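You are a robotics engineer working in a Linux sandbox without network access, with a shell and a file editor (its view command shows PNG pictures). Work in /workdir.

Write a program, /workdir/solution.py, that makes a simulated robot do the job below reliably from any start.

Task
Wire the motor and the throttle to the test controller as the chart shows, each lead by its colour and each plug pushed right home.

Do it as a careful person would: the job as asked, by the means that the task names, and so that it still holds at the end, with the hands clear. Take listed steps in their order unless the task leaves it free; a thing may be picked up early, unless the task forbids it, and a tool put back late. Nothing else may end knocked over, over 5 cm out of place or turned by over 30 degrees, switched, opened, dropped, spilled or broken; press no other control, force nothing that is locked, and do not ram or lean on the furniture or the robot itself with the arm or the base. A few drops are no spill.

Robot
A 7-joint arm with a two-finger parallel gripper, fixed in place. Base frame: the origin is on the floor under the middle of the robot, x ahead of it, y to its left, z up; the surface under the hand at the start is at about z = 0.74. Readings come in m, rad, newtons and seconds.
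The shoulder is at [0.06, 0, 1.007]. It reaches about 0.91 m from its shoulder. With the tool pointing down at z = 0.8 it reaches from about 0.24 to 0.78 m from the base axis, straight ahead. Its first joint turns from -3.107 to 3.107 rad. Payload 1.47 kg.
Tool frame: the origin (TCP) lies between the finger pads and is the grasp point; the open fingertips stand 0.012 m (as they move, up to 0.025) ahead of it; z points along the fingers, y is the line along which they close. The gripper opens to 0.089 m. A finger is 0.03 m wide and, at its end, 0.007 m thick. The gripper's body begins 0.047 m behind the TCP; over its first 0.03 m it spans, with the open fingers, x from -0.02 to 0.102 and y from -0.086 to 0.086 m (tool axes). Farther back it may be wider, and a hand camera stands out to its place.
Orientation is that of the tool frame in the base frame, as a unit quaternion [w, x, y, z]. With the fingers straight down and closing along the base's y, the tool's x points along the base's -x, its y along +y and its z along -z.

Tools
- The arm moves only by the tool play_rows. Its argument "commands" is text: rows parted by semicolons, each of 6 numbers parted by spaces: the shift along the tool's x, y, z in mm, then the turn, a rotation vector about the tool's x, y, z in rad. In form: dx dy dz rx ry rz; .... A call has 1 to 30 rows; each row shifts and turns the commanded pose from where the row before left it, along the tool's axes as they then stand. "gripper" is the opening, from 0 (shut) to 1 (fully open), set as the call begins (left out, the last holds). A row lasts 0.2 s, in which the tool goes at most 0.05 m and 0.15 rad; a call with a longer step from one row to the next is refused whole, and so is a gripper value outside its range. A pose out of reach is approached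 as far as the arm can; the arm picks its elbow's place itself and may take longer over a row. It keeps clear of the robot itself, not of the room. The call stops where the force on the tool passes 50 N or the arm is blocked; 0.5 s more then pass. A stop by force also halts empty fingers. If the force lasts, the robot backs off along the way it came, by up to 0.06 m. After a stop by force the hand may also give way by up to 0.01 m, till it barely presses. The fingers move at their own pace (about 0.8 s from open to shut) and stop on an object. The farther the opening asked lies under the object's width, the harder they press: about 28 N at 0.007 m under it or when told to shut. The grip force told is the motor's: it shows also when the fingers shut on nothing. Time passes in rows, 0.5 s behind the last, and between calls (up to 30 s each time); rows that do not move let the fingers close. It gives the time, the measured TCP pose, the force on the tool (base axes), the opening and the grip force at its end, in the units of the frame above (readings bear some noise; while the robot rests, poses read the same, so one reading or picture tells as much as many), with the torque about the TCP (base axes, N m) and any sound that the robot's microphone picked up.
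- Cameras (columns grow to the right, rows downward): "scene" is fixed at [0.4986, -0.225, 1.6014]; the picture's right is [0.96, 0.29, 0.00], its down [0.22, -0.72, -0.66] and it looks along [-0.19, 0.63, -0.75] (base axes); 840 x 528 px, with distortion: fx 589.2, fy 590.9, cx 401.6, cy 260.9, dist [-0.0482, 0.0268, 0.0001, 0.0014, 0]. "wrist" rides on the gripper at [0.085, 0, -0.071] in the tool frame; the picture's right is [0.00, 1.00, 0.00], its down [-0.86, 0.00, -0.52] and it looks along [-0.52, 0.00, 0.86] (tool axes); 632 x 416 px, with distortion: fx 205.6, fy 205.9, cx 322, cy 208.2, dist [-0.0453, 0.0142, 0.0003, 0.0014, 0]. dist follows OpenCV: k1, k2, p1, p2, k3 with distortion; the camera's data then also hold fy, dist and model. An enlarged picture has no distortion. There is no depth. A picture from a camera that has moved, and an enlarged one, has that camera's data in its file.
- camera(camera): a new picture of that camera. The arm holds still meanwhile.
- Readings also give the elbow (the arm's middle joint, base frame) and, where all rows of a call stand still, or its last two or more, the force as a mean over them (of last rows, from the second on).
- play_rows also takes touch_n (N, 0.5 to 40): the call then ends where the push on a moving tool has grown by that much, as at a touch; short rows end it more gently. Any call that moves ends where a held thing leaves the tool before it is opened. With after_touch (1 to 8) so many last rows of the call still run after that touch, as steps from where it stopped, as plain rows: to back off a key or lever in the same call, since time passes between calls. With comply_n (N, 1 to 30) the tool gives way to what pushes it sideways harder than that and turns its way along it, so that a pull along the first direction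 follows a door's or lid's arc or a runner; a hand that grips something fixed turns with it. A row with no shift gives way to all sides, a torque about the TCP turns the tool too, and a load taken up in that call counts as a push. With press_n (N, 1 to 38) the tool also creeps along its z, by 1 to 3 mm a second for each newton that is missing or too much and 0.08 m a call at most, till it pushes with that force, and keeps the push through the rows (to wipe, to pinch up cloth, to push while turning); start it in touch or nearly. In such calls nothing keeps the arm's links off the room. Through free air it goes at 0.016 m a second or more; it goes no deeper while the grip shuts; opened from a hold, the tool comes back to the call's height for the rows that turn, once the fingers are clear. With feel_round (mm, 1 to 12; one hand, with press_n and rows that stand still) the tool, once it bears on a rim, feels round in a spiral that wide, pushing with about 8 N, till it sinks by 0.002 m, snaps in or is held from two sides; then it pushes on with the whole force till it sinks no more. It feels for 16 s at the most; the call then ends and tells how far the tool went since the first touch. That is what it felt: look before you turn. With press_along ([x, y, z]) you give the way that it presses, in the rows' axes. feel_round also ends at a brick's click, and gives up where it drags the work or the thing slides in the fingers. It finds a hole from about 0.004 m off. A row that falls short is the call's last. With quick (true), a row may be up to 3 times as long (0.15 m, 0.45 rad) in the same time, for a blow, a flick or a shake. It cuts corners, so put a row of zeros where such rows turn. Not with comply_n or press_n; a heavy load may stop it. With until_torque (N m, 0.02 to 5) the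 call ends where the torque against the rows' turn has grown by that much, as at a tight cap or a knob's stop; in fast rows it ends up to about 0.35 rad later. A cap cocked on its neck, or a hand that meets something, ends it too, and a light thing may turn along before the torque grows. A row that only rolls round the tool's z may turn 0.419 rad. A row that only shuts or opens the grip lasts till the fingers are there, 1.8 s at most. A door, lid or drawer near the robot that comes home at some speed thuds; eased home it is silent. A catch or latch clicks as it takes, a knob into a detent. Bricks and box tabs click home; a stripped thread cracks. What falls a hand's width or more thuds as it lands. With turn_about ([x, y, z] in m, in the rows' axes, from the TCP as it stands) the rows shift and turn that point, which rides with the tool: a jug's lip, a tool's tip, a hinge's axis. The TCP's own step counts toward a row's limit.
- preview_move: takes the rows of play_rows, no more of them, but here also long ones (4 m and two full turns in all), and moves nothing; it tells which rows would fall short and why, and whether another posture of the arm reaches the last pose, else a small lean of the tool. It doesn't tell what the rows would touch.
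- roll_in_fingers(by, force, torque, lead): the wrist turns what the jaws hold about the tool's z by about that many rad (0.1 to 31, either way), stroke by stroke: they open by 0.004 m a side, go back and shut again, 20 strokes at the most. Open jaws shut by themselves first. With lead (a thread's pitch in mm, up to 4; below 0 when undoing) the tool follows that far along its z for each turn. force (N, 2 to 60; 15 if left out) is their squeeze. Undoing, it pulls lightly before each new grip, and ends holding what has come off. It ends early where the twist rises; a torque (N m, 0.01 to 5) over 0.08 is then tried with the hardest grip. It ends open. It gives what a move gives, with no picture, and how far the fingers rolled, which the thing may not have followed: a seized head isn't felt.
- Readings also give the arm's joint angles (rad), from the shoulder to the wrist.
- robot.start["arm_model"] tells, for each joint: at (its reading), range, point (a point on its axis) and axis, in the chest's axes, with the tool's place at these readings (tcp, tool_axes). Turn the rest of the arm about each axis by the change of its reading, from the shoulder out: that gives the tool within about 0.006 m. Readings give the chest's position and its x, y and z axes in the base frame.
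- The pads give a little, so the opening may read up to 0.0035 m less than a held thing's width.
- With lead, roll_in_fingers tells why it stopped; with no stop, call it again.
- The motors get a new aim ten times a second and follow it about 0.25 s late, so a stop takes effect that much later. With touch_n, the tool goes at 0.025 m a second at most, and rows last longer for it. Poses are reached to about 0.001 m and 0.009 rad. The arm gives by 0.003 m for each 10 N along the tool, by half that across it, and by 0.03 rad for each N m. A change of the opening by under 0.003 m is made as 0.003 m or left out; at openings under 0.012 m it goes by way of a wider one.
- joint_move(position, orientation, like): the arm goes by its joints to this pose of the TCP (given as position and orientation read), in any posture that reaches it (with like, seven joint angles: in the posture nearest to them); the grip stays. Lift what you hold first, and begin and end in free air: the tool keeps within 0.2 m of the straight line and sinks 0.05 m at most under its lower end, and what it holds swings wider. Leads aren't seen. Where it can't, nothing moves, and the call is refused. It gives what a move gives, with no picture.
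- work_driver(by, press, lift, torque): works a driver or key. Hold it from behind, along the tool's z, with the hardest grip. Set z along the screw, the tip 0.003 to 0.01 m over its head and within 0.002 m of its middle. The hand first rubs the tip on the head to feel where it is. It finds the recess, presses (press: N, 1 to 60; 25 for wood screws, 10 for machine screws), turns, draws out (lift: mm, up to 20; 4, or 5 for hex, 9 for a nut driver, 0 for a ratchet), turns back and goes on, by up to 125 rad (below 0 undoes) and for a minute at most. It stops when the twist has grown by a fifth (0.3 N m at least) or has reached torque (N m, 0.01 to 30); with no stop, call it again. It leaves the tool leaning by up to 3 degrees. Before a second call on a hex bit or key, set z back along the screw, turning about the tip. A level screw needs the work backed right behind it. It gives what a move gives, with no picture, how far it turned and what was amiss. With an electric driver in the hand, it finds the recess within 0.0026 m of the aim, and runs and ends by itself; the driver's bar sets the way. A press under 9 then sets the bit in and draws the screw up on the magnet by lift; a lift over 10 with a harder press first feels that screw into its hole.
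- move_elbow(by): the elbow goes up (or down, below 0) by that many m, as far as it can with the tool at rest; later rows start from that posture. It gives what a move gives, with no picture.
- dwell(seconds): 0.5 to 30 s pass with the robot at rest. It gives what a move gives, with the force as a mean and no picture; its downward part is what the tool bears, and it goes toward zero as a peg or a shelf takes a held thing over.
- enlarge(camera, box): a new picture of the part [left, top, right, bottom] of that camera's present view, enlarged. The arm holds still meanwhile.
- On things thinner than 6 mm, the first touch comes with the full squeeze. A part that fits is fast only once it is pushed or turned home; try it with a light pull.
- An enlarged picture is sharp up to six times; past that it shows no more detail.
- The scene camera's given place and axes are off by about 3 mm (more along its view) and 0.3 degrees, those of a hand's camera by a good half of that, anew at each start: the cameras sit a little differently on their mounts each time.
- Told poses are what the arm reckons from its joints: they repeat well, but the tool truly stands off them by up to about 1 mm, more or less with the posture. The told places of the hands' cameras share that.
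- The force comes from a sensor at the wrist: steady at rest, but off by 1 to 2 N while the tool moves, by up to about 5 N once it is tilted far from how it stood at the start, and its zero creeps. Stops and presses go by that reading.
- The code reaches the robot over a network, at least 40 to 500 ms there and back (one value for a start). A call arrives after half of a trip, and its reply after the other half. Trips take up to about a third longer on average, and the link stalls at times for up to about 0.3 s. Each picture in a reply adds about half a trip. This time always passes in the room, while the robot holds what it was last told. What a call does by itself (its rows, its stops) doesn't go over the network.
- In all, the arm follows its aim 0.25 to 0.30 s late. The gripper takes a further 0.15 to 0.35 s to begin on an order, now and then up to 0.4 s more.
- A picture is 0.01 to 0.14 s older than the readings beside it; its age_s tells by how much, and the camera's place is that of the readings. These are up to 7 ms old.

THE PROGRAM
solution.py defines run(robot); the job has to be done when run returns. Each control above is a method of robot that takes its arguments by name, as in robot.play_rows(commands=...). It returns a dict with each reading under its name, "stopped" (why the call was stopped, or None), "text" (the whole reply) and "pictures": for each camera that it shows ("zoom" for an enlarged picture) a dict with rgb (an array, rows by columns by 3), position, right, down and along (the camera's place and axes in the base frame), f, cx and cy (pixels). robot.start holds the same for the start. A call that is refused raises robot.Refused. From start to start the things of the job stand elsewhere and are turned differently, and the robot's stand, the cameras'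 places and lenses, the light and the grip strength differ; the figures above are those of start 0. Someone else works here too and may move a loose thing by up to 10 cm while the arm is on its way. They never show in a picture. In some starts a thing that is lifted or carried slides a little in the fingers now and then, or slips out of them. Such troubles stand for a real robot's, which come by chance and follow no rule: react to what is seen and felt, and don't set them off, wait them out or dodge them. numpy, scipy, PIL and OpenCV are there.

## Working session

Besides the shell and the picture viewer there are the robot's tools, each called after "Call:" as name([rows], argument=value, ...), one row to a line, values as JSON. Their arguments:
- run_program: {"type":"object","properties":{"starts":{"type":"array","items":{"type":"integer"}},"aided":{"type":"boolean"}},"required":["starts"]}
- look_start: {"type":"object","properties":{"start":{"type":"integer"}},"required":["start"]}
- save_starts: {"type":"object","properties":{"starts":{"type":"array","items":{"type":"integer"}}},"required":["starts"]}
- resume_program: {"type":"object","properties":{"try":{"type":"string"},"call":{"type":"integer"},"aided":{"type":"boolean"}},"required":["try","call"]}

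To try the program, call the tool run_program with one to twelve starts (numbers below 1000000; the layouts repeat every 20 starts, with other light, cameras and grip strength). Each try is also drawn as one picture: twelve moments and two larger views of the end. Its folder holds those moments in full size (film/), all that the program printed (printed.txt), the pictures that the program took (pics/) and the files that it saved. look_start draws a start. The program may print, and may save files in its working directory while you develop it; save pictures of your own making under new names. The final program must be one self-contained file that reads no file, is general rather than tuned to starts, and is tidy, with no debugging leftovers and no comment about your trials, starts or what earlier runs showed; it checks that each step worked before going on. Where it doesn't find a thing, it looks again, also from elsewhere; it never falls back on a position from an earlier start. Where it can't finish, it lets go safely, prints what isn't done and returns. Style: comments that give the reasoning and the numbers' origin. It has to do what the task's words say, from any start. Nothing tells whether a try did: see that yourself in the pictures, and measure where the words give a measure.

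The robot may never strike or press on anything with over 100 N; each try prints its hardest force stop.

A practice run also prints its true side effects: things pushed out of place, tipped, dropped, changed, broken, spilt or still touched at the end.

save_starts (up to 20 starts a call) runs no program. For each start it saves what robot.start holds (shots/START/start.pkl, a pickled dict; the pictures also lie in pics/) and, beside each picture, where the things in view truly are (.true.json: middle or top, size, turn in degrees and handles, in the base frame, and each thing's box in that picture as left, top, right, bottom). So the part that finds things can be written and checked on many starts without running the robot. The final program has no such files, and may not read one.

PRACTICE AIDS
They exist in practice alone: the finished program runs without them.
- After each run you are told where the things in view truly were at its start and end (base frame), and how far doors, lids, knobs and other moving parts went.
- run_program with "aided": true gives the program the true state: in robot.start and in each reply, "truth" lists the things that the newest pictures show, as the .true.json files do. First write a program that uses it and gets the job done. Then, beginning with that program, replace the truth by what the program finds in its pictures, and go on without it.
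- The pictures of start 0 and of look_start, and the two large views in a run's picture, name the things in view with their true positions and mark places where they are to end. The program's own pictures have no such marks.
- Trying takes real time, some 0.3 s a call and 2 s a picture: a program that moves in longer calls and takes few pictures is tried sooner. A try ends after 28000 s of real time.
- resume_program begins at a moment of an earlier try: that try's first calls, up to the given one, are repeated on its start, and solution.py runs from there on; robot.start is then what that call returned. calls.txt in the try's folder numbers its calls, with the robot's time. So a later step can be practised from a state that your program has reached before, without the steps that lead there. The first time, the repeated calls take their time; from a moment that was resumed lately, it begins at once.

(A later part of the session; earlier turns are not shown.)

```bash
cd /workdir; sed -n 520,1010p solution.py
```

```text
        return colour_maps(ratio, 0.17, 0.5)[colour]
    # Even in the hand's shadow the white plastic is a little warmer than the bench.
    level = ratio.mean(2)
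    warm = (ratio[..., 0] - ratio[..., 2]) / (level + 0.1)
    shaded = ramp(warm, 0.03, 0.08) * ramp(level, 0.5, 0.7)
    return np.maximum(ramp(level, 1.15, 1.45), shaded) * ramp(abs(warm), 0.4, 0.25)


def fit_plug(view, guess, grey, turns, shifts, spread, with_pin=True):
    """The plug near a guess, with the share of its edges that show (support) and of its body in its colour (filled)."""
    own = own_colour(view, guess.colour, grey)
    starts = search_plug(view, guess, own, turns, shifts, with_pin)
    fits = [refine_plug(view, plug, spread, with_pin) for plug in starts]
    # Of fits that match about equally well, the one that is turned least from the guess is the likeliest.
    result = max(fits, key=lambda plug: plug.support - 0.15 * np.linalg.norm(turn_vector(guess.axes.T @ plug.axes)))
    face = result.points([[x, y, 0] for x in np.linspace(-0.011, 0.011, 8) for y in (-0.004, 0, 0.004)])
    result.filled = float(np.nan_to_num(view.sample(face, own)).mean())
    return result


def lattice(*sides):
    """All sums of one multiple of each direction; a side is (direction, reach, step)."""
    points = np.zeros((1, 3))
    for direction, reach, step in sides:
        multiples = np.arange(-round(reach / step), round(reach / step) + 1) * step
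        points = (points[:, None] + multiples[:, None] * np.asarray(direction, float)).reshape(-1, 3)
    return points


def fit_held(view, guess, grey):
    """Between the pads a plug can only slide in their plane and pivot about the line of the grip."""
    sight = (guess.at - view.at) / np.linalg.norm(guess.at - view.at)
    side = guess.axes[:, 1]
    shifts = lattice((sight, 0.009, 0.001), (np.cross(sight, side), 0.011, 0.00025), (side, 0.0012, 0.0004))
    return fit_plug(view, guess, grey, lattice(([0, 1, 0], rad(45), rad(3))), shifts,
                    [0.003, 0.001, 0.003, 0.01, 0.1, 0.01])


def fit_lying(view, guess, grey):
    """A plug on the bench; the look from aloft has placed it to about 3 mm and 10 degrees."""
    shifts = lattice((guess.axes[:, 0], 0.004, 0.0004), (guess.axes[:, 1], 0.003, 0.0004))
    return fit_plug(view, guess, grey, lattice((UP, rad(10), rad(2))), shifts, [0.003, 0.003, 0.002, 0.1, 0.06, 0.05])


def fit_seated(view, guess, grey):
    """A plug in a socket; it may stand out by the length of its pin."""
    shifts = lattice((guess.axes[:, 0], 0.008, 0.0003), (guess.axes[:, 1], 0.0024, 0.0003)) - guess.axes[:, 0] * 0.005
    return fit_plug(view, guess, grey, [np.zeros(3)], shifts, [0.003, 0.002, 0.0003, 0.05, 0.01, 0.01], with_pin=False)


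FINGER_TIP = 0.0253      # ahead of the TCP, at openings up to 0.03 m
FINGER_HALF = 0.016      # half a finger's width
FINGER_THICK = 0.0076


def camera_offset(view, at, axes, width):
    """How far the wrist camera truly sits off its told place (tool frame), from the outline of the black fingers."""
    inner, outer, lines, outward = width / 2, width / 2 + FINGER_THICK, [], []
    for side in (-1, 1):
        for a, b, away in (([FINGER_HALF, outer, 0.009], [FINGER_HALF, outer, 0.024], [0, 1, 0]),
                           ([0.013, inner, 0.0245], [-0.013, inner, 0.0245], [0, -1, 0]),
                           ([FINGER_HALF, inner + 0.003, FINGER_TIP],
                            [FINGER_HALF, outer - 0.0005, FINGER_TIP], [1, 0, 1])):
            cuts = np.linspace(a, b, 5) * [1, side, 1]
            lines += list(zip(cuts, cuts[1:]))
            outward += [np.array(away) * [1, side, 1] * 0.001] * 4
    lines, outward = np.array(lines), np.array(outward)
    image, scale = edge_image(view).mean(2), pixels_per_metre(view, at)
    offset, miss = np.zeros(3), None
    for reach in (0.005, 0.002, 0.0008):
        ends = view.pixels(at + (lines - offset) @ axes.T)
        normals, offsets = across(ends), np.arange(-reach * scale, reach * scale, 0.5)
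        beyond = view.pixels(at + (lines.mean(1) + outward - offset) @ axes.T) - ends.mean(1)
        normals *= np.sign(np.sum(normals * beyond, 1))[:, None]
        shift, height = peaks(np.gradient(edge_profiles(image, ends, normals, offsets), axis=1), offsets)
        target = ends.mean(1) + shift[:, None] * normals

        def misses(trial):
            off_line = np.sum((view.pixels(at + (lines.mean(1) - trial) @ axes.T) - target) * normals, 1)
            return np.r_[off_line * (height > 0.02), trial / 0.02]

        offset = least_squares(misses, offset, loss="soft_l1", x_scale=0.001).x
        miss = np.where(height > 0.02, abs(misses(offset)[:-3]), np.inf) / scale
    return offset, miss


def hole_pixel(view, row, name):
    """The middle of a socket's dark opening, from a 22 mm patch of the panel; None if it doesn't show whole."""
    s, h = np.meshgrid(*[np.arange(-0.011, 0.0111, 0.0002)] * 2)
    points = row.socket(name) + s[..., None] * row.axes[:, 0] + h[..., None] * UP
    light = view.sample(points, view.rgb.astype(np.float32).mean(2))
    if np.isnan(light).any():
        return None
    panel = np.percentile(light, 60)
    labels, count = ndimage.label(light < 0.72 * panel)
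    middles = []
    for blob in (labels == k for k in range(1, count + 1)):
        # The smallest opening has 20 mm2, which is 500 of these samples.
        if blob.sum() > 250 and blob[1:-1, 1:-1].sum() == blob.sum():
            weight = ramp(light / panel, 0.85, 0.6) * ndimage.binary_dilation(blob, iterations=5)
            middles.append((points * weight[..., None]).sum((0, 1)) / weight.sum())
    if not middles:
        return None
    return view.pixels(min(middles, key=lambda p: np.linalg.norm(p - row.socket(name))))


def fit_row(views, row):
    """(Row, number of sockets seen, typical miss in m) that best explains the holes in several pictures."""
    seen = [(view, name, hole_pixel(view, row, name)) for view in views for name in SOCKETS]
    seen = [item for item in seen if item[2] is not None]
    count = len({name for _, name, _ in seen})
    if count < 4:
        return row, count, np.inf

    def misses(x):
        trial, out = Row(row.origin + x[:3], row.yaw + x[3]), []
        for view, name, pixel in seen:
            q = (trial.socket(name) - view.at) @ view.axes @ turn(x[4:])
            out.append((q[:2] / q[2] - (pixel - view.centre) / view.f) * q[2] / 0.0002)
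        # The camera's axes are told to about 0.003 rad.
        return np.r_[np.ravel(out), x[4:] / 0.003]

    fit = least_squares(misses, np.zeros(7), loss="soft_l1", x_scale=0.001)
    return Row(row.origin + fit.x[:3], row.yaw + fit.x[3]), count, 0.0002 * np.median(abs(fit.fun[:-3]))


# ---- Reading the chart ----

def line_ends(mask, middle, frame):
    """Heights of the left and right end of one colour's line, or None; `frame` turns pixels into the chart's units.

    In lengths of the red line, the other three lie 0.6 to 1.4 above it, span the same gap and are 0.04 thick.
    A mere speck, or a patch that is thicker or reaches farther, is something behind the chart.
    """
    labels, _ = ndimage.label(mask, np.ones((3, 3)))
    parts = [(np.argwhere(labels == k)[:, ::-1] - middle) @ frame
             for k in np.nonzero(np.bincount(labels.ravel()) > 10)[0] if k]
    parts = [part for part in parts if (abs(part - [0, 1.0]) < [0.85, 0.6]).all() and np.ptp(part[:, 0]) > 0.15
             and len(part) * abs(np.linalg.det(frame)) < 0.075 * np.hypot(*np.ptp(part, axis=0))]
    if not parts:
        return None
    x, y = np.vstack(parts).T
    ends = y[x < x.min() + 0.08], y[x > x.max() - 0.08]
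    if not 0.85 < np.ptp(x) < 1.2 or max(np.ptp(end) for end in ends) > 0.09:
        return None
    return [end.mean() for end in ends]


def read_chart(view, row, vivid):
    """{colour: its two sockets} from a picture of the chart, or None if the lines don't show whole.

    The chart lists U, V, W downward on the left and A, B, C on the right, joined by lines in the leads' colours,
    with the throttle's red line below them. Only the HALL sockets take the white blades. A pixel counts for a line
    from `vivid` times its colour's full saturation; blur thins the colour out.
    """
    # The board leans back by about 32 degrees behind the boxes; unroll that plane at 2 mm a pixel.
    right, up = np.meshgrid(np.arange(-0.55, 0.65, 0.002), np.arange(-0.15, 0.50, 0.002))
    points = row.base(np.stack([right, 0.26 + up * np.sin(rad(32)), 0.085 + up * np.cos(rad(32))], -1))
    sheet = np.nan_to_num(view.sample(points, view.rgb.astype(np.float32)))
    light = sheet.min(2)
    paper = np.median(sheet[light >= np.percentile(light, 94)], 0) + 1e-3
    maps = {name: share > 0.5 for name, share in colour_maps(sheet / paper * 2, vivid - 0.1, vivid + 0.1).items()}
    blank = ((sheet / paper).min(2) > 0.7).astype(np.float32)
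    labels, count = ndimage.label(maps["red"], np.ones((3, 3)))
    for bar in np.argsort(-np.bincount(labels.ravel())[1:])[:min(count, 12)] + 1:
        dots = np.argwhere(labels == bar)[:, ::-1].astype(float)
        middle = dots.mean(0)
        along = np.linalg.eigh((dots - middle).T @ (dots - middle))[1][:, 1]
        frame = np.sign(along[0]) * np.column_stack([along, [-along[1], along[0]]])
        length, thickness = np.ptp((dots - middle) @ frame, axis=0)
        if length < 30 or length < 5 * thickness or abs(along[0]) < 0.8:
            continue
        beside = corners(np.linspace(-0.35, 0.35, 8), (-0.12, 0.12), (0,))[:, :2] * length @ frame.T + middle
        ends = {colour: line_ends(maps[colour], middle, frame / length) for colour in ("yellow", "green", "blue")}
        if np.nan_to_num(sample(blank, beside)).mean() < 0.8 or None in ends.values():
            continue
        # The ends have to form three evenly spaced rows that are level from side to side.
        rows = np.sort(list(ends.values()), axis=0)
        gaps = np.diff(rows, axis=0)
        if gaps.min() > 0.12 and gaps.max() < 1.3 * gaps.min() and np.ptp(rows, axis=1).max() < 0.4 * gaps.min():
            left, right = (sorted(ends, key=lambda colour: -ends[colour][side]) for side in (0, 1))
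            wiring = {colour: ("UVW"[left.index(colour)], "ABC"[right.index(colour)]) for colour in ends}
            return {**wiring, "white": ("motor HALL", "HALL"), "red": ("SPEED", "OUT")}
    return None


# ---- Room for the hand ----

# What stands on the bench, in the row's frame, measured in pictures. Blocks: s from, to, n from, to, top.
BLOCKS = [(-0.262, 0.277, 0.0, 0.145, 0.095),      # the three boxes
          (-0.055, 0.175, 0.028, 0.135, 0.108),    # cooling fins
          (-0.450, 0.550, 0.230, 0.600, 0.600)]    # the chart
# Upright cylinders: s, n, radius, top.
DRUMS = [(-0.167, 0.08, 0.067, 0.146), (-0.167, 0.08, 0.047, 0.156), (-0.167, 0.08, 0.013, 0.179),   # wheel
         (0.233, 0.055, 0.018, 0.112)]                                                                # knob


def corners(*spans):
    return np.array(np.meshgrid(*spans)).reshape(3, -1).T


def finger_parts(width):
    """Corner points of the convex parts of both fingers, in the tool frame."""
    tip = np.interp(width, [0.031, 0.053, 0.089], [FINGER_TIP, 0.0227, 0.0124])
    knuckle = np.interp(width, [0.0, 0.015, 0.031, 0.089], [0.052, 0.058, 0.065, 0.086])
    inner, wide = width / 2, (-FINGER_HALF, FINGER_HALF)
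    parts = [corners(wide, (inner, inner + FINGER_THICK), (tip - 0.042, tip)),
             corners(wide, (inner, inner + 0.0146), (tip - 0.042, tip - 0.010)),
             np.vstack([corners(wide, (inner, inner + 0.022), (tip - 0.036,)),
                        corners((-0.019, 0.019), (0.02, knuckle), (-0.042, -0.070))])]
    return parts + [part * [1, -1, 1] for part in parts]


# The gripper's body, the block on its back, and the camera with its bracket, in the tool frame.
PALM_PARTS = [np.vstack([corners((-0.02, 0.02), (-0.048, 0.048), (-0.047,)),
                         corners((-0.037, 0.037), (-0.04, 0.04), (-0.15, -0.25))]),
              corners((-0.055, -0.032), (-0.014, 0.014), (-0.119, -0.083)),
              np.array([[x, y, z] for x, z in ((0.097, -0.066), (0.074, -0.078), (0.109, -0.086), (0.089, -0.098),
                                               (0.03, -0.14)) for y in (-0.014, 0.014)])]


@functools.lru_cache(None)
def hand_points(width):
    """Points all over the hand, at most about 12 mm apart, and the room that each is to keep."""
    points, margins = [], []
    for k, part in enumerate(finger_parts(width) + PALM_PARTS):
        lines = [np.linspace(a, b, 2 + int(np.linalg.norm(b - a) / 0.012)) for a, b in itertools.combinations(part, 2)]
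        dots = np.vstack([part] + lines)
        points.append(dots[np.unique(np.rint(dots / 0.006), axis=0, return_index=True)[1]])
        # The fingertips are placed to about 1 mm and have to work close to things; the rest keeps 5 mm off.
        margins.append(np.full(len(points[-1]), 0.0015 if k in (0, 1, 3, 4) else 0.005))
    return np.vstack(points), np.concatenate(margins)


def distance_to_things(local, seated=()):
    """How far points of the row's frame are from the boxes and from the plugs in the named sockets."""
    s, n, h = np.moveaxis(local, -1, 0)
    nearest = np.full(s.shape, np.inf)
    plugs = [(SOCKETS[name] - 0.0075, SOCKETS[name] + 0.0075, -0.042, 0.0, SOCKET_H + 0.007) for name in seated]
    for s0, s1, n0, n1, top in BLOCKS + plugs:
        ds, dn = np.maximum(np.maximum(s0 - s, s - s1), 0), np.maximum(np.maximum(n0 - n, n - n1), 0)
        nearest = np.minimum(nearest, np.sqrt(ds ** 2 + dn ** 2 + np.maximum(h - top, 0) ** 2))
    for s0, n0, radius, top in DRUMS:
        aside = np.maximum(np.hypot(s - s0, n - n0) - radius, 0)
        nearest = np.minimum(nearest, np.hypot(aside, np.maximum(h - top, 0)))
    return nearest


def hand_room(row, pose, width, seated=()):
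    """Spare room round the hand at this pose; below zero it would come too near to something."""
    points, margins = hand_points(round(width, 3))
    return np.min(distance_to_things(row.local(pose.at + points @ pose.axes.T), seated) - margins)


def in_reach(pose):
    """The wrist joint lies 0.247 m behind the TCP and 0.076 m aside; stretched out, it is 0.649 m from the shoulder."""
    flange = pose.at - 0.247 * pose.axes[:, 2] - SHOULDER
    along = flange @ pose.axes[:, 2]
    stretch = np.hypot(along, np.linalg.norm(flange - along * pose.axes[:, 2]) - 0.076)
    # The last joint turns 3.05 rad either way, and the joints before it use up to 0.6 of that.
    return 0.17 < stretch < 0.630 and abs(pose.twist) < 2.45


def within_reach(pose):
    """The pose, drawn in toward the shoulder if need be."""
    for _ in range(30):
        if not in_reach(pose):
            pose = pose.shifted((SHOULDER - pose.at) * [0.01, 0.01, 0])
    return pose


# ---- Looking the bench over ----

COLOURS = ("yellow", "green", "blue", "white", "red")
# Where leads can lie, in the row's frame: s from, to, n from, to.
FIELD = (-0.55, 0.57, -0.30, 0.20)
CORD_STEP = 0.006        # a cord is followed in steps of 1.5 times its thickness


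def paint(mask, view, points):
    """Fill the picture of a convex solid, given by its corners. What lies beside or behind the lens is cut off."""
    lines = np.vstack([np.linspace(a, b, 12) for a, b in itertools.combinations(points, 2)])
    q = (lines - view.at) @ view.axes
    lines = lines[np.hypot(q[:, 0], q[:, 1]) < 2.4 * q[:, 2]]
    if len(lines) > 2:
        cv2.fillConvexPoly(mask, cv2.convexHull(np.rint(view.pixels(lines)).astype(np.int32)), 1)


class Sight:
    """A wrist picture of the bench, sorted into the leads' colours."""

    def __init__(self, view, row, arm, seated):
        self.view, self.level = view, row.base([0, 0, BODY[2]])
        hidden = np.zeros(view.rgb.shape[:2], np.uint8)
        for s0, s1, n0, n1, top in BLOCKS[:2]:
            paint(hidden, view, row.base(corners((s0 - 0.002, s1 + 0.002), (n0 - 0.002, n1), (0, top + 0.002))))
        ring = np.array([heading(a) for a in np.arange(12) * np.pi / 6])
        for s, n, radius, top in DRUMS:
            paint(hidden, view, row.base(np.vstack([ring * (radius + 0.004) + [s, n, h] for h in (0.1, top)])))
        for name in seated:
            paint(hidden, view, row.socket(name) + corners((-0.01, 0.01), (-0.039, 0), (-0.009, 0.009)) @ row.axes.T)
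        for part in finger_parts(arm.width) + PALM_PARTS[:1]:
            paint(hidden, view, arm.at + part @ arm.axes.T)
        hidden = cv2.dilate(hidden, np.ones((3, 3), np.uint8)) > 0
        u, v = np.meshgrid(np.arange(0, view.size[0], 4), np.arange(0, view.size[1], 4))
        s, n, _ = row.local(view.on_plane(np.c_[u.ravel(), v.ravel()], row.origin)).T
        field = ((s > FIELD[0]) & (s < FIELD[1]) & (n > FIELD[2]) & (n < FIELD[3])).reshape(u.shape)
        hidden |= cv2.resize(field.astype(np.uint8), tuple(view.size), interpolation=cv2.INTER_NEAREST) == 0
        self.shown = (~hidden).astype(np.float32)
        self.grey = np.median(view.rgb[~hidden] if not hidden.all() else view.rgb.reshape(-1, 3), 0).astype(np.float32)
        ratio = cv2.GaussianBlur(view.rgb.astype(np.float32), (0, 0), 0.6) / self.grey
        self.own = {name: share * self.shown for name, share in colour_maps(ratio, 0.3, 0.7).items()}
        # White and black are judged against the bench nearby (the median over 0.07 m), which has shadows.
        level = np.where(hidden, 1.0, ratio.mean(2))
        size = int(np.clip(0.07 * view.f[0] / (view.at[2] - BENCH_Z) / 8, 3, 100)) * 2 + 1
        near = cv2.medianBlur(np.clip(level[::4, ::4] * 100, 0, 255).astype(np.uint8), size)
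        near = cv2.resize(near, tuple(view.size)).astype(np.float32) / 100 + 1e-3
        self.own["white"] = ramp(ratio.min(2) / near, 1.12, 1.40) * self.shown
        self.dark = ramp(ratio.max(2) / near, 0.75, 0.5) * self.shown

    def others(self, colour):
        return np.max([share for name, share in self.own.items() if name != colour], 0)

    def read(self, image, points):
        return np.nan_to_num(self.view.sample(points, image))

    def plugs(self, colour):
        """The plugs of one colour that lie on the bench, best first."""
        view, own, rest = self.view, self.own[colour], self.others(colour)
        scale = view.f[0] / (view.at[2] - BENCH_Z)
        # A cord is too thin to fill a blur of 4 mm; a plug's body isn't.
        bulk = cv2.GaussianBlur(own, (0, 0), 0.004 * scale)
        window = np.ones((int(0.02 * scale) | 1,) * 2, np.uint8)
        labels, count = ndimage.label((bulk > 0.55) & (bulk == cv2.dilate(bulk, window)), np.ones((3, 3)))
        if not count:
            return []
        tops = sorted(ndimage.maximum_position(bulk, labels, range(1, count + 1)), key=lambda top: -bulk[top])[:12]
        body = np.minimum(own + 0.7 * rest, 1)
        found = [self.match(colour, middle, own, body) for middle in view.on_plane(np.fliplr(tops), self.level)]
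        kept = []
        for plug in sorted(found, key=lambda plug: -plug.support):
            if plug.support > 0.55 and not any(plug.overlaps(other) for other in kept):
                plug.under = self.cover(plug)
                kept.append(plug)
        return kept

    def cover(self, plug):
        """The colour of a cord that lies across the plug's top, or None."""
        top = plug.points(corners(np.linspace(-0.014, 0.014, 15), np.linspace(-0.006, 0.006, 7), (BODY[2],)))
        shares = {name: self.read(share, top).mean() for name, share in self.own.items() if name != plug.colour}
        return max(shares, key=shares.get) if max(shares.values()) > 0.05 else None

    def match(self, colour, middle, own, body):
        """The best pose near a point: own colour on the body, none beside it or ahead, and a black boot behind."""
        inside = corners(np.linspace(-0.012, 0.012, 7), (-0.0055, -0.004, 0, 0.004, 0.0055), (-0.002, 0.004))
        boot = corners((-0.0185, -0.0205), (-0.0015, 0, 0.0015), (0.002,))
        best = Plug.lying(colour, middle, 0.0)
        for yaws, reach, step in ((np.arange(0, 360, 12), 0.012, 0.002), (np.arange(-9, 10, 3), 0.002, 0.0007)):
            places = best.at + lattice(([1, 0, 0], reach, step), ([0, 1, 0], reach, step))
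            scores = []
            for yaw in best.yaw + rad(yaws):
                axes = turn(UP * yaw)
                # Seen aslant, the body's top and foot spread its outline by this much.
                sight = (middle - self.view.at) @ axes
                spread = BODY[:2] + 0.005 * abs(sight[:2] / sight[2]) + 0.003
                nose = spread[0] + (PIN[colour] if colour == "white" else 0)
                outside = np.vstack([corners(np.linspace(-0.012, 0.012, 7), (-spread[1], spread[1]), (0,)),
                                     corners((-spread[0], nose), (-0.006, -0.005, 0.005, 0.006), (0,))])
                on, off, black = (self.read(image, places[:, None] + local @ axes.T).mean(1)
                                  for image, local in ((body, inside), (own, outside), (self.dark, boot)))
                score = 0.75 * on - 0.6 * off + 0.25 * black
                scores.append((score.max(), yaw, places[score.argmax()]))
            score, yaw, place = max(scores, key=lambda item: item[0])
            best = Plug.lying(colour, place, yaw)
        # A plug that is partly hidden may be matched askew, so a whole view of it is to rank higher.
        whole = self.read(self.shown, best.points(corners((-0.024, -0.012, 0, 0.012, 0.02), (-0.007, 0.007), (0,))))
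        best.support = float(score * (0.7 + 0.3 * whole.mean()))
        return best


class Survey:
    """What several sights show together: the loose plugs, and a map of each colour on the bench."""

    CELL = 0.0015

    def __init__(self, row):
        self.row = row
        s, n = np.meshgrid(np.arange(*FIELD[:2], self.CELL), np.arange(*FIELD[2:], self.CELL))
        self.cells = row.base(np.stack([s, n, np.full(s.shape, 0.003)], -1))
        self.steepness = np.zeros(s.shape)
        self.maps = {colour: np.zeros(s.shape, np.float32) for colour in COLOURS}
        self.plugs = {colour: [] for colour in COLOURS}
        self.gaps = {}

    def add(self, sight, colours):
        # Each cell is taken from the sight that looks down on it most steeply, where height shifts things least.
        rays = sight.view.at - self.cells
        steepness = rays[..., 2] / np.linalg.norm(rays, axis=-1) * (sight.read(sight.shown, self.cells) > 0.99)
        better = steepness > self.steepness
        self.steepness[better] = steepness[better]
        for colour in COLOURS:
            self.maps[colour][better] = sight.read(sight.own[colour], self.cells)[better]
        for colour in colours:
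            plugs, self.plugs[colour] = self.plugs[colour] + sight.plugs(colour), []
            for plug in sorted(plugs, key=lambda plug: -plug.support):
                if not any(plug.overlaps(other) for other in self.plugs[colour]):
                    self.plugs[colour].append(plug)
        self.gaps = {}

    def read(self, image, points):
        return np.nan_to_num(sample(image, (self.row.local(points)[..., :2] - FIELD[::2]) / self.CELL))

    def others(self, colour):
        return np.max([share for name, share in self.maps.items() if name != colour], 0)

    def gap(self, points, colours):
        """The least distance from these points to a lead of one of the colours."""
        for colour in set(colours) - set(self.gaps):
            self.gaps[colour] = (ndimage.distance_transform_edt(self.maps[colour] < 0.4) * self.CELL).astype(np.float32)
        return min((self.read(self.gaps[colour], points).min() for colour in colours), default=np.inf)

    def cord(self, plug, length, leeway=0.003):
        """Points along a plug's cord from its boot on; the search carries on under other cords."""
        own = cv2.GaussianBlur(self.maps[plug.colour], (0, 0), 1.0)
        worth = np.minimum(own + 0.3 * self.others(plug.colour), 1)
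        paths = plug.points([[-BODY[0] - BOOT, y, 0] for y in np.arange(-leeway, leeway + 0.001, 0.003)])[:, None]
        paths[..., 2] = self.row.origin[2] + 0.002
        yaws, scores = np.full(len(paths), plug.yaw + np.pi), np.zeros(len(paths))
        bends = rad([-24, -12, -4, 4, 12, 24])
        for _ in range(int(length / CORD_STEP)):
            yaws = (yaws[:, None] + bends).ravel()
            paths = np.repeat(paths, len(bends), 0)
            ahead = paths[:, -1] + CORD_STEP * np.c_[np.cos(yaws), np.sin(yaws), np.zeros(len(yaws))]
            scores = (scores[:, None] - bends ** 2).ravel() + self.read(worth, ahead)
            keep = np.argsort(-scores)[:150]
            paths, yaws, scores = np.concatenate([paths, ahead[:, None]], 1)[keep], yaws[keep], scores[keep]
        on_cord = np.r_[True, self.read(worth, paths[0, 1:]) > 0.2]
        lost = np.nonzero(np.convolve(~on_cord, np.ones(4), "valid") == 4)[0]
        path = paths[0, :lost[0]] if len(lost) else paths[0]
        return path[:1 + np.nonzero(np.r_[True, self.read(own, path)[1:] > 0.2])[0][-1]]

    def finger_room(self, colour, point, yaw):
        """The share of the fingers' footprint at a point of a cord that is free of everything but that cord."""
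        local = corners(np.arange(-0.018, 0.019, 0.003), np.arange(-0.0195, 0.02, 0.0015), (0,))
        points = point + local @ turn(UP * yaw).T
        own_loop = self.read(self.maps[colour], points) * (abs(local[:, 1]) > 0.008)
        return np.mean(self.read(self.others(colour), points) + own_loop < 0.4)


# ---- The hand at the bench ----

GRIP_OPENING = 0.027     # 6 mm to spare on each side of a plug
CORD_OPENING = 0.016     # the same on each side of a cord, which is 4 mm thick
CORD_LENGTH = 0.36       # from boot to boot
CARRY_H = 0.062          # a carried plug and the fingertips then pass 7 mm over the seated plugs
ALOFT_H = 0.26           # a move by the joints may sink 0.05 m; the fingertips then still clear the wheel
SNAG_N = 5               # the least force that pulls a plug out of its socket


class Trouble(Exception):
    """A step didn't work; the hand lets go and the bench is looked over again."""


def grasp_pose(plug, yaw, lean):
    """The pads' front corner 3 mm behind the end of the body, their lowest corner 0.3 mm over the bench."""
    front = FINGER_HALF * np.cos(lean) + FINGER_TIP * np.sin(lean)
    drop = FINGER_TIP * np.cos(lean) + FINGER_HALF * abs(np.sin(lean))
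    return Pose(plug.at + heading(yaw) * (BODY[0] - 0.003 - front) + UP * (drop + 0.0003 - BODY[2]), yaw, lean)


def holding(held, at, yaw):
    """The hand's pose that brings a held plug level, to this place and pointing this way."""
    axes = turn(UP * yaw) @ held.axes.T
    pose = Pose.of(at, axes)
    return pose.shifted(-pose.axes @ held.at)


class Bench:
    """The hand at the bench: finding the boxes, looking, and moving clear of things."""

    def __init__(self, robot):
        self.arm = Arm(robot)
        self.row = None
        self.seated = {}
        self.among_leads = False
        self.free_force = self.arm.force
        self.grey = None

    def room(self, pose, width=GRIP_OPENING):
        return hand_room(self.row, pose, width, self.seated)
```

```bash
cd /workdir; sed -n 1010,1420p solution.py
```

```text
    def fits(self, pose, width=GRIP_OPENING):
        return in_reach(pose) and self.room(pose, width) > 0

    def move(self, *poses, **options):
        """Once the fingers have been among the leads, the hand feels its way until it has been aloft again."""
        if self.among_leads:
            options["touch_n"] = SNAG_N
        stopped = self.arm.go(*poses, step=0.03, **options)
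        if stopped or np.linalg.norm(self.arm.at - poses[-1].at) > 0.008:
            raise Trouble("the hand didn't get where it was sent")

    def rise(self, height):
        """Straight up. A taut cord can cling to a finger's edge; then the hand gives way to it till it drops off."""
        arm = self.arm
        for _ in range(8):
            pull = arm.force - self.free_force
            if self.among_leads and np.linalg.norm(pull) > 1.5:
                ways = [arm.pose.shifted(pull / np.linalg.norm(pull) * length).raised_to(0.035)
                        for length in (0.035, 0.02, 0.01, 0.004)]
                arm.go(next((way for way in ways if self.fits(way, arm.width)), arm.pose), step=0.005, touch_n=SNAG_N)
            if arm.go(within_reach(arm.pose.raised_to(height)), step=0.02, touch_n=3):
                continue
            # No cord that is plugged in at both ends reaches as high as ALOFT_H.
            self.among_leads &= height < ALOFT_H
            # The sensor's zero shifts by up to 2 N when the hand turns; unlike a cord's pull, that stays the same.
            left = arm.force - self.free_force
            if not self.among_leads or np.linalg.norm(left) < 1.5 or np.linalg.norm(left - pull) < 0.7:
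                return
        raise Trouble("a cord has caught on the hand")

    def travel(self, goal, width):
        """With the hand empty: up as far as the way needs, across, and down. Nothing on the bench overhangs it."""
        arm, opening = self.arm, {"gripper": width / OPEN}
        aloft = [within_reach(pose.raised_to(ALOFT_H)) for pose in (arm.pose, goal)]
        by_joints = max(arm.at[2], goal.at[2]) > BENCH_Z + 0.16
        for height in np.arange(0.09, 0.34, 0.03):
            start, end = arm.pose.raised_to(height), goal.raised_to(height)
            legs = [(start, aloft[0]), (aloft[1], end)] if by_joints else [(start, end)]
            way = [pose for a, b in legs for pose in [a] + a.toward(b, 0.02)]
            if min(self.room(pose, max(width, arm.width)) for pose in way) > 0.012:
                break
        if start.at[2] > arm.at[2] + 0.002 and abs(width - arm.width) > 0.005:
            self.move(start)
        if not by_joints:
            return self.move(start, end, goal, **opening)
        if self.among_leads:
            self.rise(ALOFT_H)
        elif arm.at[2] < BENCH_Z + ALOFT_H - 0.005:
            self.move(start, aloft[0])
        if arm.swing(aloft[1]):
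            raise Trouble("the hand was stopped on its way")
        return self.move(end, goal, **opening)

    def station(self, s, n, h, lean, width=OPEN):
        """Brings the wrist camera to a place in the row's frame, or as near as the arm reaches."""
        self.travel(within_reach(self.arm.camera_pose(self.row.base([s, n, h]), self.row.yaw, rad(lean))), width)
        self.arm.rest()

    def glimpse(self, place, yaw):
        """The best match of the row as seen from 0.36 m above a place, which shows the bench up to 0.3 m ahead."""
        arm = self.arm
        camera = place * [1, 1, 0] + UP * (BENCH_Z + 0.36)
        arm.swing(within_reach(arm.camera_pose(camera, yaw, rad(30))))
        arm.rest()
        views = arm.look(), arm.look(camera + heading(yaw) * 0.18 - UP * 0.32, 1.5)
        return max(map(find_row, views), key=lambda match: match[0])

    def find_boxes(self):
        """A first, rough place of the row. Specks can mimic its pattern, but not at one place from two viewpoints.

        After the start's pictures, each find is looked at from the front; without one, the hand looks all round.
        """
        arm, found = self.arm, []
        bearings = arm.pose.yaw - arm.pose.twist + np.array([0.0, -0.5, 0.5, -1.0, 1.0, -1.5])
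        looks = [(SHOULDER + heading(yaw) * radius, yaw) for radius in (0.47, 0.38) for yaw in bearings]
        matches = [find_row(View(picture)) for picture in arm.robot.start["pictures"].values()]
        for _ in range(20):
            for score, row in sorted((match for match in matches if match[0] > 3.5), key=lambda match: match[0]):
                # A row that shows only in part may be matched one pitch of the sockets (0.044 m) aside.
                for other_score, other in found:
                    if np.linalg.norm(row.origin - other.origin) < 0.06 and abs(wrap(row.yaw - other.yaw)) < 0.1:
                        self.row = row if score > other_score else other
                        return
                found.append((score, row))
                looks.insert(0, (row.base([0, -0.18, 0]), row.yaw))
            if not looks:
                break
            matches = [self.glimpse(*looks.pop(0))]
        raise Trouble("the sockets are nowhere in sight")

    def calibrate(self):
        """The camera's told place can be 7 mm off, so measure it against the fingers, over the grey bench."""
        arm = self.arm
        for s in (0.0, 0.15, -0.15, 0.3):
            self.station(s, -0.12, 0.36, 15, width=0.03)
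            arm.grip(0.03)
            view = arm.look(arm.at + arm.axes @ [0.005, 0, 0.02], 6)
            offset, miss = camera_offset(view, arm.at, arm.axes, arm.width)
            if np.sort(miss)[len(miss) * 3 // 4] < 0.0002:
                arm.eye_error = offset
                return
        raise Trouble("the fingers don't show clearly in the wrist camera")

    def measure_sockets(self):
        """An overview, then five close pictures along the row, all with the hand turned alike."""
        for s, n, h in ((0.0, -0.16, 0.31), (0.04, -0.19, 0.28), (-0.04, -0.13, 0.34)):
            self.station(s, n, h, 27)
            score, row = find_row(self.arm.look(self.row.base([0, 0, SOCKET_H]), 1.3))
            if score < 4.5 or np.linalg.norm(row.origin - self.row.origin) > 0.1:
                continue
            self.row, views = row, []
            for s in (-0.2, -0.1, 0.0, 0.1, 0.2):
                self.station(s, -0.10, 0.21, 20)
                views.append(self.arm.look(row.base([s, 0, SOCKET_H]), 2.2))
            # Shifted by one pitch, the pattern still fits seven holes, so those shifts are tried as well.
            rows = [fit_row(views, Row(row.base([shift, 0, 0]), row.yaw))[0] for shift in (0, -0.044, 0.044)]
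            self.row, count, miss = max((fit_row(views, row) for row in rows), key=lambda fit: fit[1])
            if count > 8 and miss < 0.0004:
                return
        raise Trouble("the sockets can't be measured")

    def read_wiring(self):
        """The chart from the scene camera, once two pictures agree. The arm moves between them, as it may hide it."""
        arm, readings = self.arm, []
        views = [View(arm.robot.start["pictures"]["scene"])]
        for s in (0.2, -0.3, 0.3, 0.0, -0.15):
            views.append(arm.scene(self.row.base([0.05, 0.3, 0.17]), 1.5))
            for view in views:
                tries = (read_chart(view, self.row, vivid) for vivid in (0.45, 0.3))
                wiring = next(filter(None, tries), None)
                if wiring and wiring in readings:
                    return wiring
                readings.append(wiring)
            self.station(s, -0.18, 0.25, 10)
            views = [arm.scene()]
        raise Trouble("the chart can't be read")

    def sight(self, point, zoom):
        """The hand rests in free air for a sight, so this is also where the force sensor's zero is taken."""
        if not self.among_leads:
            self.free_force = self.arm.force
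        sight = Sight(self.arm.look(point, zoom), self.row, self.arm, self.seated)
        self.grey = sight.grey
        return sight

    def survey(self, wanted):
        """Looks the bench over from three places, and from more while any of the wanted plugs doesn't show well."""
        survey, side = Survey(self.row), 1 if self.row.local(self.arm.at)[0] > 0 else -1
        stations = [(0.30 * side, -0.07, 0.38), (0.0, -0.12, 0.38), (-0.30 * side, -0.07, 0.38),
                    (-0.17 * side, -0.12, 0.28), (0.17 * side, -0.12, 0.28), (0.42 * side, 0.04, 0.38),
                    (0.0, -0.22, 0.34), (-0.42 * side, 0.04, 0.38)]
        for k, (s, n, h) in enumerate(stations):
            found = {colour: sum(plug.support > 0.7 for plug in survey.plugs[colour]) for colour in wanted}
            if k >= 3 and all(found[colour] >= count for colour, count in wanted.items()):
                break
            self.station(s, n, h, 18)
            survey.add(self.sight(self.row.base([s, n - 0.03, 0]), 1.7), wanted)
        return survey


# ---- Planning ----

# One plug and the socket that it is to go into; `other` is the lead's second plug while that is loose and in sight.
Step = collections.namedtuple("Step", "plug socket other")
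BEST_MERIT = 2.5         # of a plug that points at the boxes and has no cord within 0.03 m


def cord_line(first, second):
    """Roughly how a cord lies between two plugs: a curve of its length that leaves each along its axis."""
    t = np.linspace(0, 1, 60)[:, None]
    for handle in np.arange(0.03, 0.4, 0.01):
        a, b, d, c = ((plug.tail - back * plug.axes[:, 0])[:2] for plug in (first, second) for back in (0, handle))
        curve = (1 - t) ** 3 * a + 3 * (1 - t) ** 2 * t * b + 3 * (1 - t) * t ** 2 * c + t ** 3 * d
        if np.linalg.norm(np.diff(curve, axis=0), axis=1).sum() > CORD_LENGTH:
            break
    return curve


def cord_grasp(point, yaw, lean):
    """The pads' lowest edge on the bench, at a point of a cord's axis."""
    pose = Pose(point, yaw, lean)
    return pose.shifted(-pose.axes @ [-FINGER_HALF if lean else 0.0, 0, FINGER_TIP] - UP * 0.002)


class Planner(Bench):
    """Decides which plug comes next, how it is taken, and how an awkward one is brought into the open."""

    def __init__(self, robot):
        super().__init__(robot)
        self.wiring = {}
        self.seen = None
        self.awkward = []
        self.failures = collections.Counter()

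    def free_sockets(self, colour):
        return [name for name in self.wiring[colour] if name not in self.seated]

    def loops(self):
        return tuple(colour for colour in self.wiring if not self.free_sockets(colour))

    def plug_in(self, socket, colour):
        return Plug.lying(colour, self.row.socket(socket) - self.row.normal * BODY[0], self.row.yaw)

    def plug_on_bench(self, colour, at, yaw):
        return Plug.lying(colour, [at[0], at[1], self.row.origin[2] + BODY[2]], yaw)

    def towed(self, plug, point, length):
        """A loose plug once its cord, `length` from its middle, is taken to a point: it follows a straight cord."""
        away = (plug.at - point) * [1, 1, 0]
        if np.linalg.norm(away) <= length:
            return plug
        yaw = np.arctan2(away[1], away[0])
        return self.plug_on_bench(plug.colour, point + heading(yaw) * length, yaw)

    def left_behind(self, step, lane):
        """The lead's other plug, once this one has been carried along a lane in front of the row to its socket."""
        plug = step.other
        for n in (lane, -BODY[0]):
            # The cord loses 30 mm in the bend behind the carried plug.
            boot = self.row.base([SOCKETS[step.socket], n - BODY[0] - BOOT, 0])
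            plug = self.towed(plug, boot, CORD_LENGTH + BODY[0] + BOOT - 0.03)
        return plug

    def lanes(self, step):
        """How far in front of the row a plug is best carried. A far lane draws a towed plug clear of the boxes."""
        if step.other is None or np.linalg.norm(step.other.at - self.row.socket(step.socket)) < 0.3:
            return -0.06, -0.09, -0.12, -0.15, -0.18, -0.21
        second = next(name for name in self.wiring[step.plug.colour] if name != step.socket)

        def worth(lane):
            plug = self.left_behind(step, lane)
            merit = self.merit(plug, Step(plug, second, None))
            return -10 - lane if merit is None else merit + 2 * lane

        return sorted((-0.12, -0.15, -0.18, -0.21, -0.235), key=worth, reverse=True)

    def home(self, held, socket, gap=0.0):
        return holding(held, self.row.socket(socket) - self.row.normal * (BODY[0] + gap), self.row.yaw)

    def direct_grasp(self, plug, socket):
        """A grasp with which the plug can go straight into its socket, or None.

        The less the hand leans, the more of the pads bears on the plug; but it has to lean to keep its camera off
        the motor's wheel, and leaning reaches farther. 2.5 degrees are kept in hand for a plug that lies tilted.
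        """
        for lean in rad([15, 20, 25, 29]):
            grasp, less = grasp_pose(plug, plug.yaw, lean), grasp_pose(plug, plug.yaw, lean - rad(2.5))
            if self.fits(grasp) and all(self.fits(self.home(plug.seen_from(pose.at, pose.axes), socket))
                                        for pose in (grasp, less)):
                return grasp
        return None

    def any_grasp(self, plug):
        """A grasp that only serves to lay the plug down elsewhere, or None."""
        poses = [grasp_pose(plug, plug.yaw + flip, rad(lean)) for lean in (8, 0, 18, 28) for flip in (0, np.pi)]
        return next((pose for pose in poses if self.fits(pose)), None)

    def is_awkward(self, colour, at, part="plug"):
        """Whether a grip on a plug has failed at this place before, or a cord has been pinched there already."""
        return any((name, kind) == (colour, part) and np.linalg.norm(place - at) < 0.012
                   for name, kind, place in self.awkward)

    def hidden_plug(self, colour):
        """A stand-in for a plug that doesn't show: where its cord, followed from the seated end, goes out of sight."""
        for socket in set(self.wiring[colour]) & set(self.seated):
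            # The cord's first stretch hangs in the air, so the map may show it 15 mm aside.
            cord = self.seen.cord(self.plug_in(socket, colour), CORD_LENGTH, leeway=0.015)
            if len(cord) > 15:
                yaw = np.arctan2(*(cord[-1] - cord[-4])[1::-1])
                plug = self.plug_on_bench(colour, cord[-1] + heading(yaw) * (BODY[0] + BOOT), yaw)
                self.awkward.append((colour, "plug", plug.at))
                return [plug]
        return []

    def open_steps(self):
        """Each loose plug with its socket. A lead's left plug goes left, so that its cord gets no twist."""
        steps = []
        for colour in self.wiring:
            sockets = self.free_sockets(colour)
            plugs = sorted(self.seen.plugs[colour][:len(sockets)], key=lambda plug: self.row.local(plug.at)[0])
            if len(plugs) == 2:
                steps += [Step(plugs[k], sockets[k], plugs[1 - k]) for k in (0, 1)]
            elif plugs:
                s = self.row.local(plugs[0].at)[0]
                steps.append(Step(plugs[0], min(sockets, key=lambda name: abs(SOCKETS[name] - s)), None))
        return steps or [Step(plug, self.free_sockets(colour)[0], None) for colour in self.wiring
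                         if self.free_sockets(colour) for plug in self.hidden_plug(colour)]

    def next_step(self):
        """The first step of the order in which the fewest plugs come to lie under a cord before their turn."""
        steps = {step.socket: step for step in self.open_steps()}
        if not steps:
            raise Trouble("no loose plug is in sight")

        @functools.lru_cache(None)
        def place(socket, colour, moved):
            """A lead's plug once the ends named in `moved` are plugged in."""
            if socket in moved or socket not in steps:
                return self.plug_in(socket, colour)
            return self.left_behind(steps[moved[0]], -0.2) if moved else steps[socket].plug

        @functools.lru_cache(None)
        def buried(plug, socket, colour, moved):
            """The chance that a plug lies under a lead by then."""
            if not moved and plug is steps[socket].plug:
                return float(plug.under == colour)
            ends = [place(name, colour, moved) for name in self.wiring[colour]]
            line = cord_line(*ends)
            if colour == plug.colour:
                line = line[30:] if socket == self.wiring[colour][0] else line[:30]
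            bodies = [end.points([[x, 0, 0] for x in (-0.012, 0, 0.012)])[:, :2] for end in ends if end is not plug]
            body = plug.points([[-0.012, 0, 0], [0.012, 0, 0]])[:, :2]
            distance = cKDTree(np.vstack([line] + bodies)).query(body)[0]
            # The fingers reach 21 mm to each side, and the curve is good to about as much.
            return np.exp(-(distance.min() / 0.028) ** 2)

        @functools.lru_cache(None)
        def going_first(socket):
            """Of a lead's plugs, first goes one that is easy to take. Passing the other would wind the cord up."""
            plug, _, other = steps[socket]
            outward = 1 if socket == self.wiring[plug.colour][1] else -1
            beyond = (SOCKETS[socket] - self.row.local(other.at)[0]) * outward
            hard = self.is_awkward(plug.colour, plug.at) or not self.direct_grasp(plug, socket)
            return 2.5 * ramp(-beyond, -0.02, 0.06) + 0.4 * hard + 0.3 * abs(beyond)

        @functools.lru_cache(None)
        def best(done):
            moved = {colour: tuple(name for name in pair if name in done) for colour, pair in self.wiring.items()}
            half_done = sum(len(set(self.free_sockets(colour)) - done) == 1 for colour in self.wiring)
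            options = []
            for socket in steps.keys() - done:
                plug, _, other = steps[socket]
                now = place(socket, plug.colour, moved[plug.colour])
                cost = sum(buried(now, socket, colour, moved[colour]) for colour in self.wiring) + 0.01 * half_done
                if other is not None and not moved[plug.colour]:
                    cost += going_first(socket)
                # A plug that keeps failing mustn't hold up the others.
                cost += 0.3 * max(0, self.failures[socket] - 3) * (len(steps) - len(done))
                options.append((cost + best(done | {socket})[0], socket))
            return min(options, default=(0.0, None))

        return steps[best(frozenset())[1]]

    def far_end(self, step):
        """The lead's other plug, seated or loose; None if it isn't in sight."""
        colour = step.plug.colour
        return next((self.plug_in(name, colour) for name in self.wiring[colour] if name in self.seated), step.other)

    def merit(self, plug, step):
        """How well a plug would lie: None unless it could be plugged in from there, else more for more room."""
        s, n, _ = self.row.local(plug.at)
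        if n < -0.22 or abs(s) > 0.46:
            return None
        # Stiff cord doesn't land quite as reckoned, so the grasp has to work 12 mm nearer to the boxes as well.
        nearer = self.row.normal * 0.012 - self.row.axes[:, 0] * 0.012 * np.sign(s)
        if not all(self.direct_grasp(Plug(plug.colour, plug.at + by, plug.axes), step.socket) for by in (nearer, 0)):
            return None
        gap = self.seen.gap(plug.points([[x, 0, 0] for x in (-0.022, -0.011, 0, 0.011)]), set(COLOURS) - {plug.colour})
        merit = BEST_MERIT * min(gap / 0.03, 1) - 0.3 * abs(wrap(plug.yaw - self.row.yaw))
        if step.other is not None:
            crossed = (s > self.row.local(step.other.at)[0]) == (step.socket == self.wiring[plug.colour][0])
            merit -= 1.5 * crossed + 2 * (np.linalg.norm(step.other.at - plug.at) < 0.045)
        return merit

    def plan_lay_down(self, held, step):
        """The hand's pose that lays a held plug on the best free place nearby, or None."""
        now, far, options = held.carried_by(self.arm.at, self.arm.axes), self.far_end(step), []
        for shift in lattice((self.row.axes[:, 0], 0.12, 0.03), (self.row.normal, 0.15, 0.03)):
            for yaw in self.row.yaw + rad([0, -35, 35, -70, 70]):
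                plug = self.plug_on_bench(held.colour, now.at + shift, yaw)
                taut = far and np.linalg.norm(plug.points([-0.06, 0, 0]) - far.tail) > CORD_LENGTH - 0.10
                pose = holding(held, plug.at + UP * 0.001, yaw)
                if not taut and self.row.local(plug.at)[1] < -0.06 and self.fits(pose):
                    merit = self.merit(plug, step)
                    if merit is not None:
                        options.append((merit - 5 * np.linalg.norm(shift), pose))
        return max(options, key=lambda option: option[0])[1] if options else None

    def holds(self, step):
        """Places to pinch a plug's cord: (point, heading toward the plug, length of cord up to the plug).

        The cord is followed from both ends, since a plug that lies tilted may be seen the wrong way round.
        """
        far, holds = self.far_end(step), []
        for end, leeway in [(step.plug, 0.003)] + ([(far, 0.015)] if far else []):
            cord = self.seen.cord(end, CORD_LENGTH - 0.03, leeway)
            for k in range(5, len(cord) - 2, 2):
                back = np.arctan2(*(cord[k - 2] - cord[k + 2])[1::-1])
                yaw, length = (back, CORD_STEP * k) if end is step.plug else (back + np.pi, CORD_LENGTH - CORD_STEP * k)
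                new = all(np.linalg.norm(cord[k] - hold[0]) > 0.008 for hold in holds)
                if new and length < 0.25 and not self.is_awkward(end.colour, cord[k], "cord"):
                    holds.append((cord[k], yaw, length))
        return holds

    def can_pull_to(self, step, point, length):
        """Whether the cord, pinched `length` from its plug, can be taken to a point and stay slack behind it."""
        s, n, _ = self.row.local(point)
        far = self.far_end(step)
        taut = far and far is not step.other and np.linalg.norm(point - far.tail) > CORD_LENGTH - length - 0.02
        return n > -0.28 and abs(s) < 0.5 and not taut

    def prospect(self, plug, step):
        """The merit of a towed plug's place or, less a charge, of one that a second pull the same way would reach."""
        merits = []
        for more in (0.0, 0.04, 0.08, 0.13, 0.18):
            later = Plug(plug.colour, plug.points([-more, 0, 0]), plug.axes)
            charge = 1.5 + 10 * more if more else 0.0
            reached = not more or self.can_pull_to(step, later.points([-0.06, 0, 0]), 0.04)
            if not reached or max(merits, default=-9) > BEST_MERIT - charge:
                break
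```

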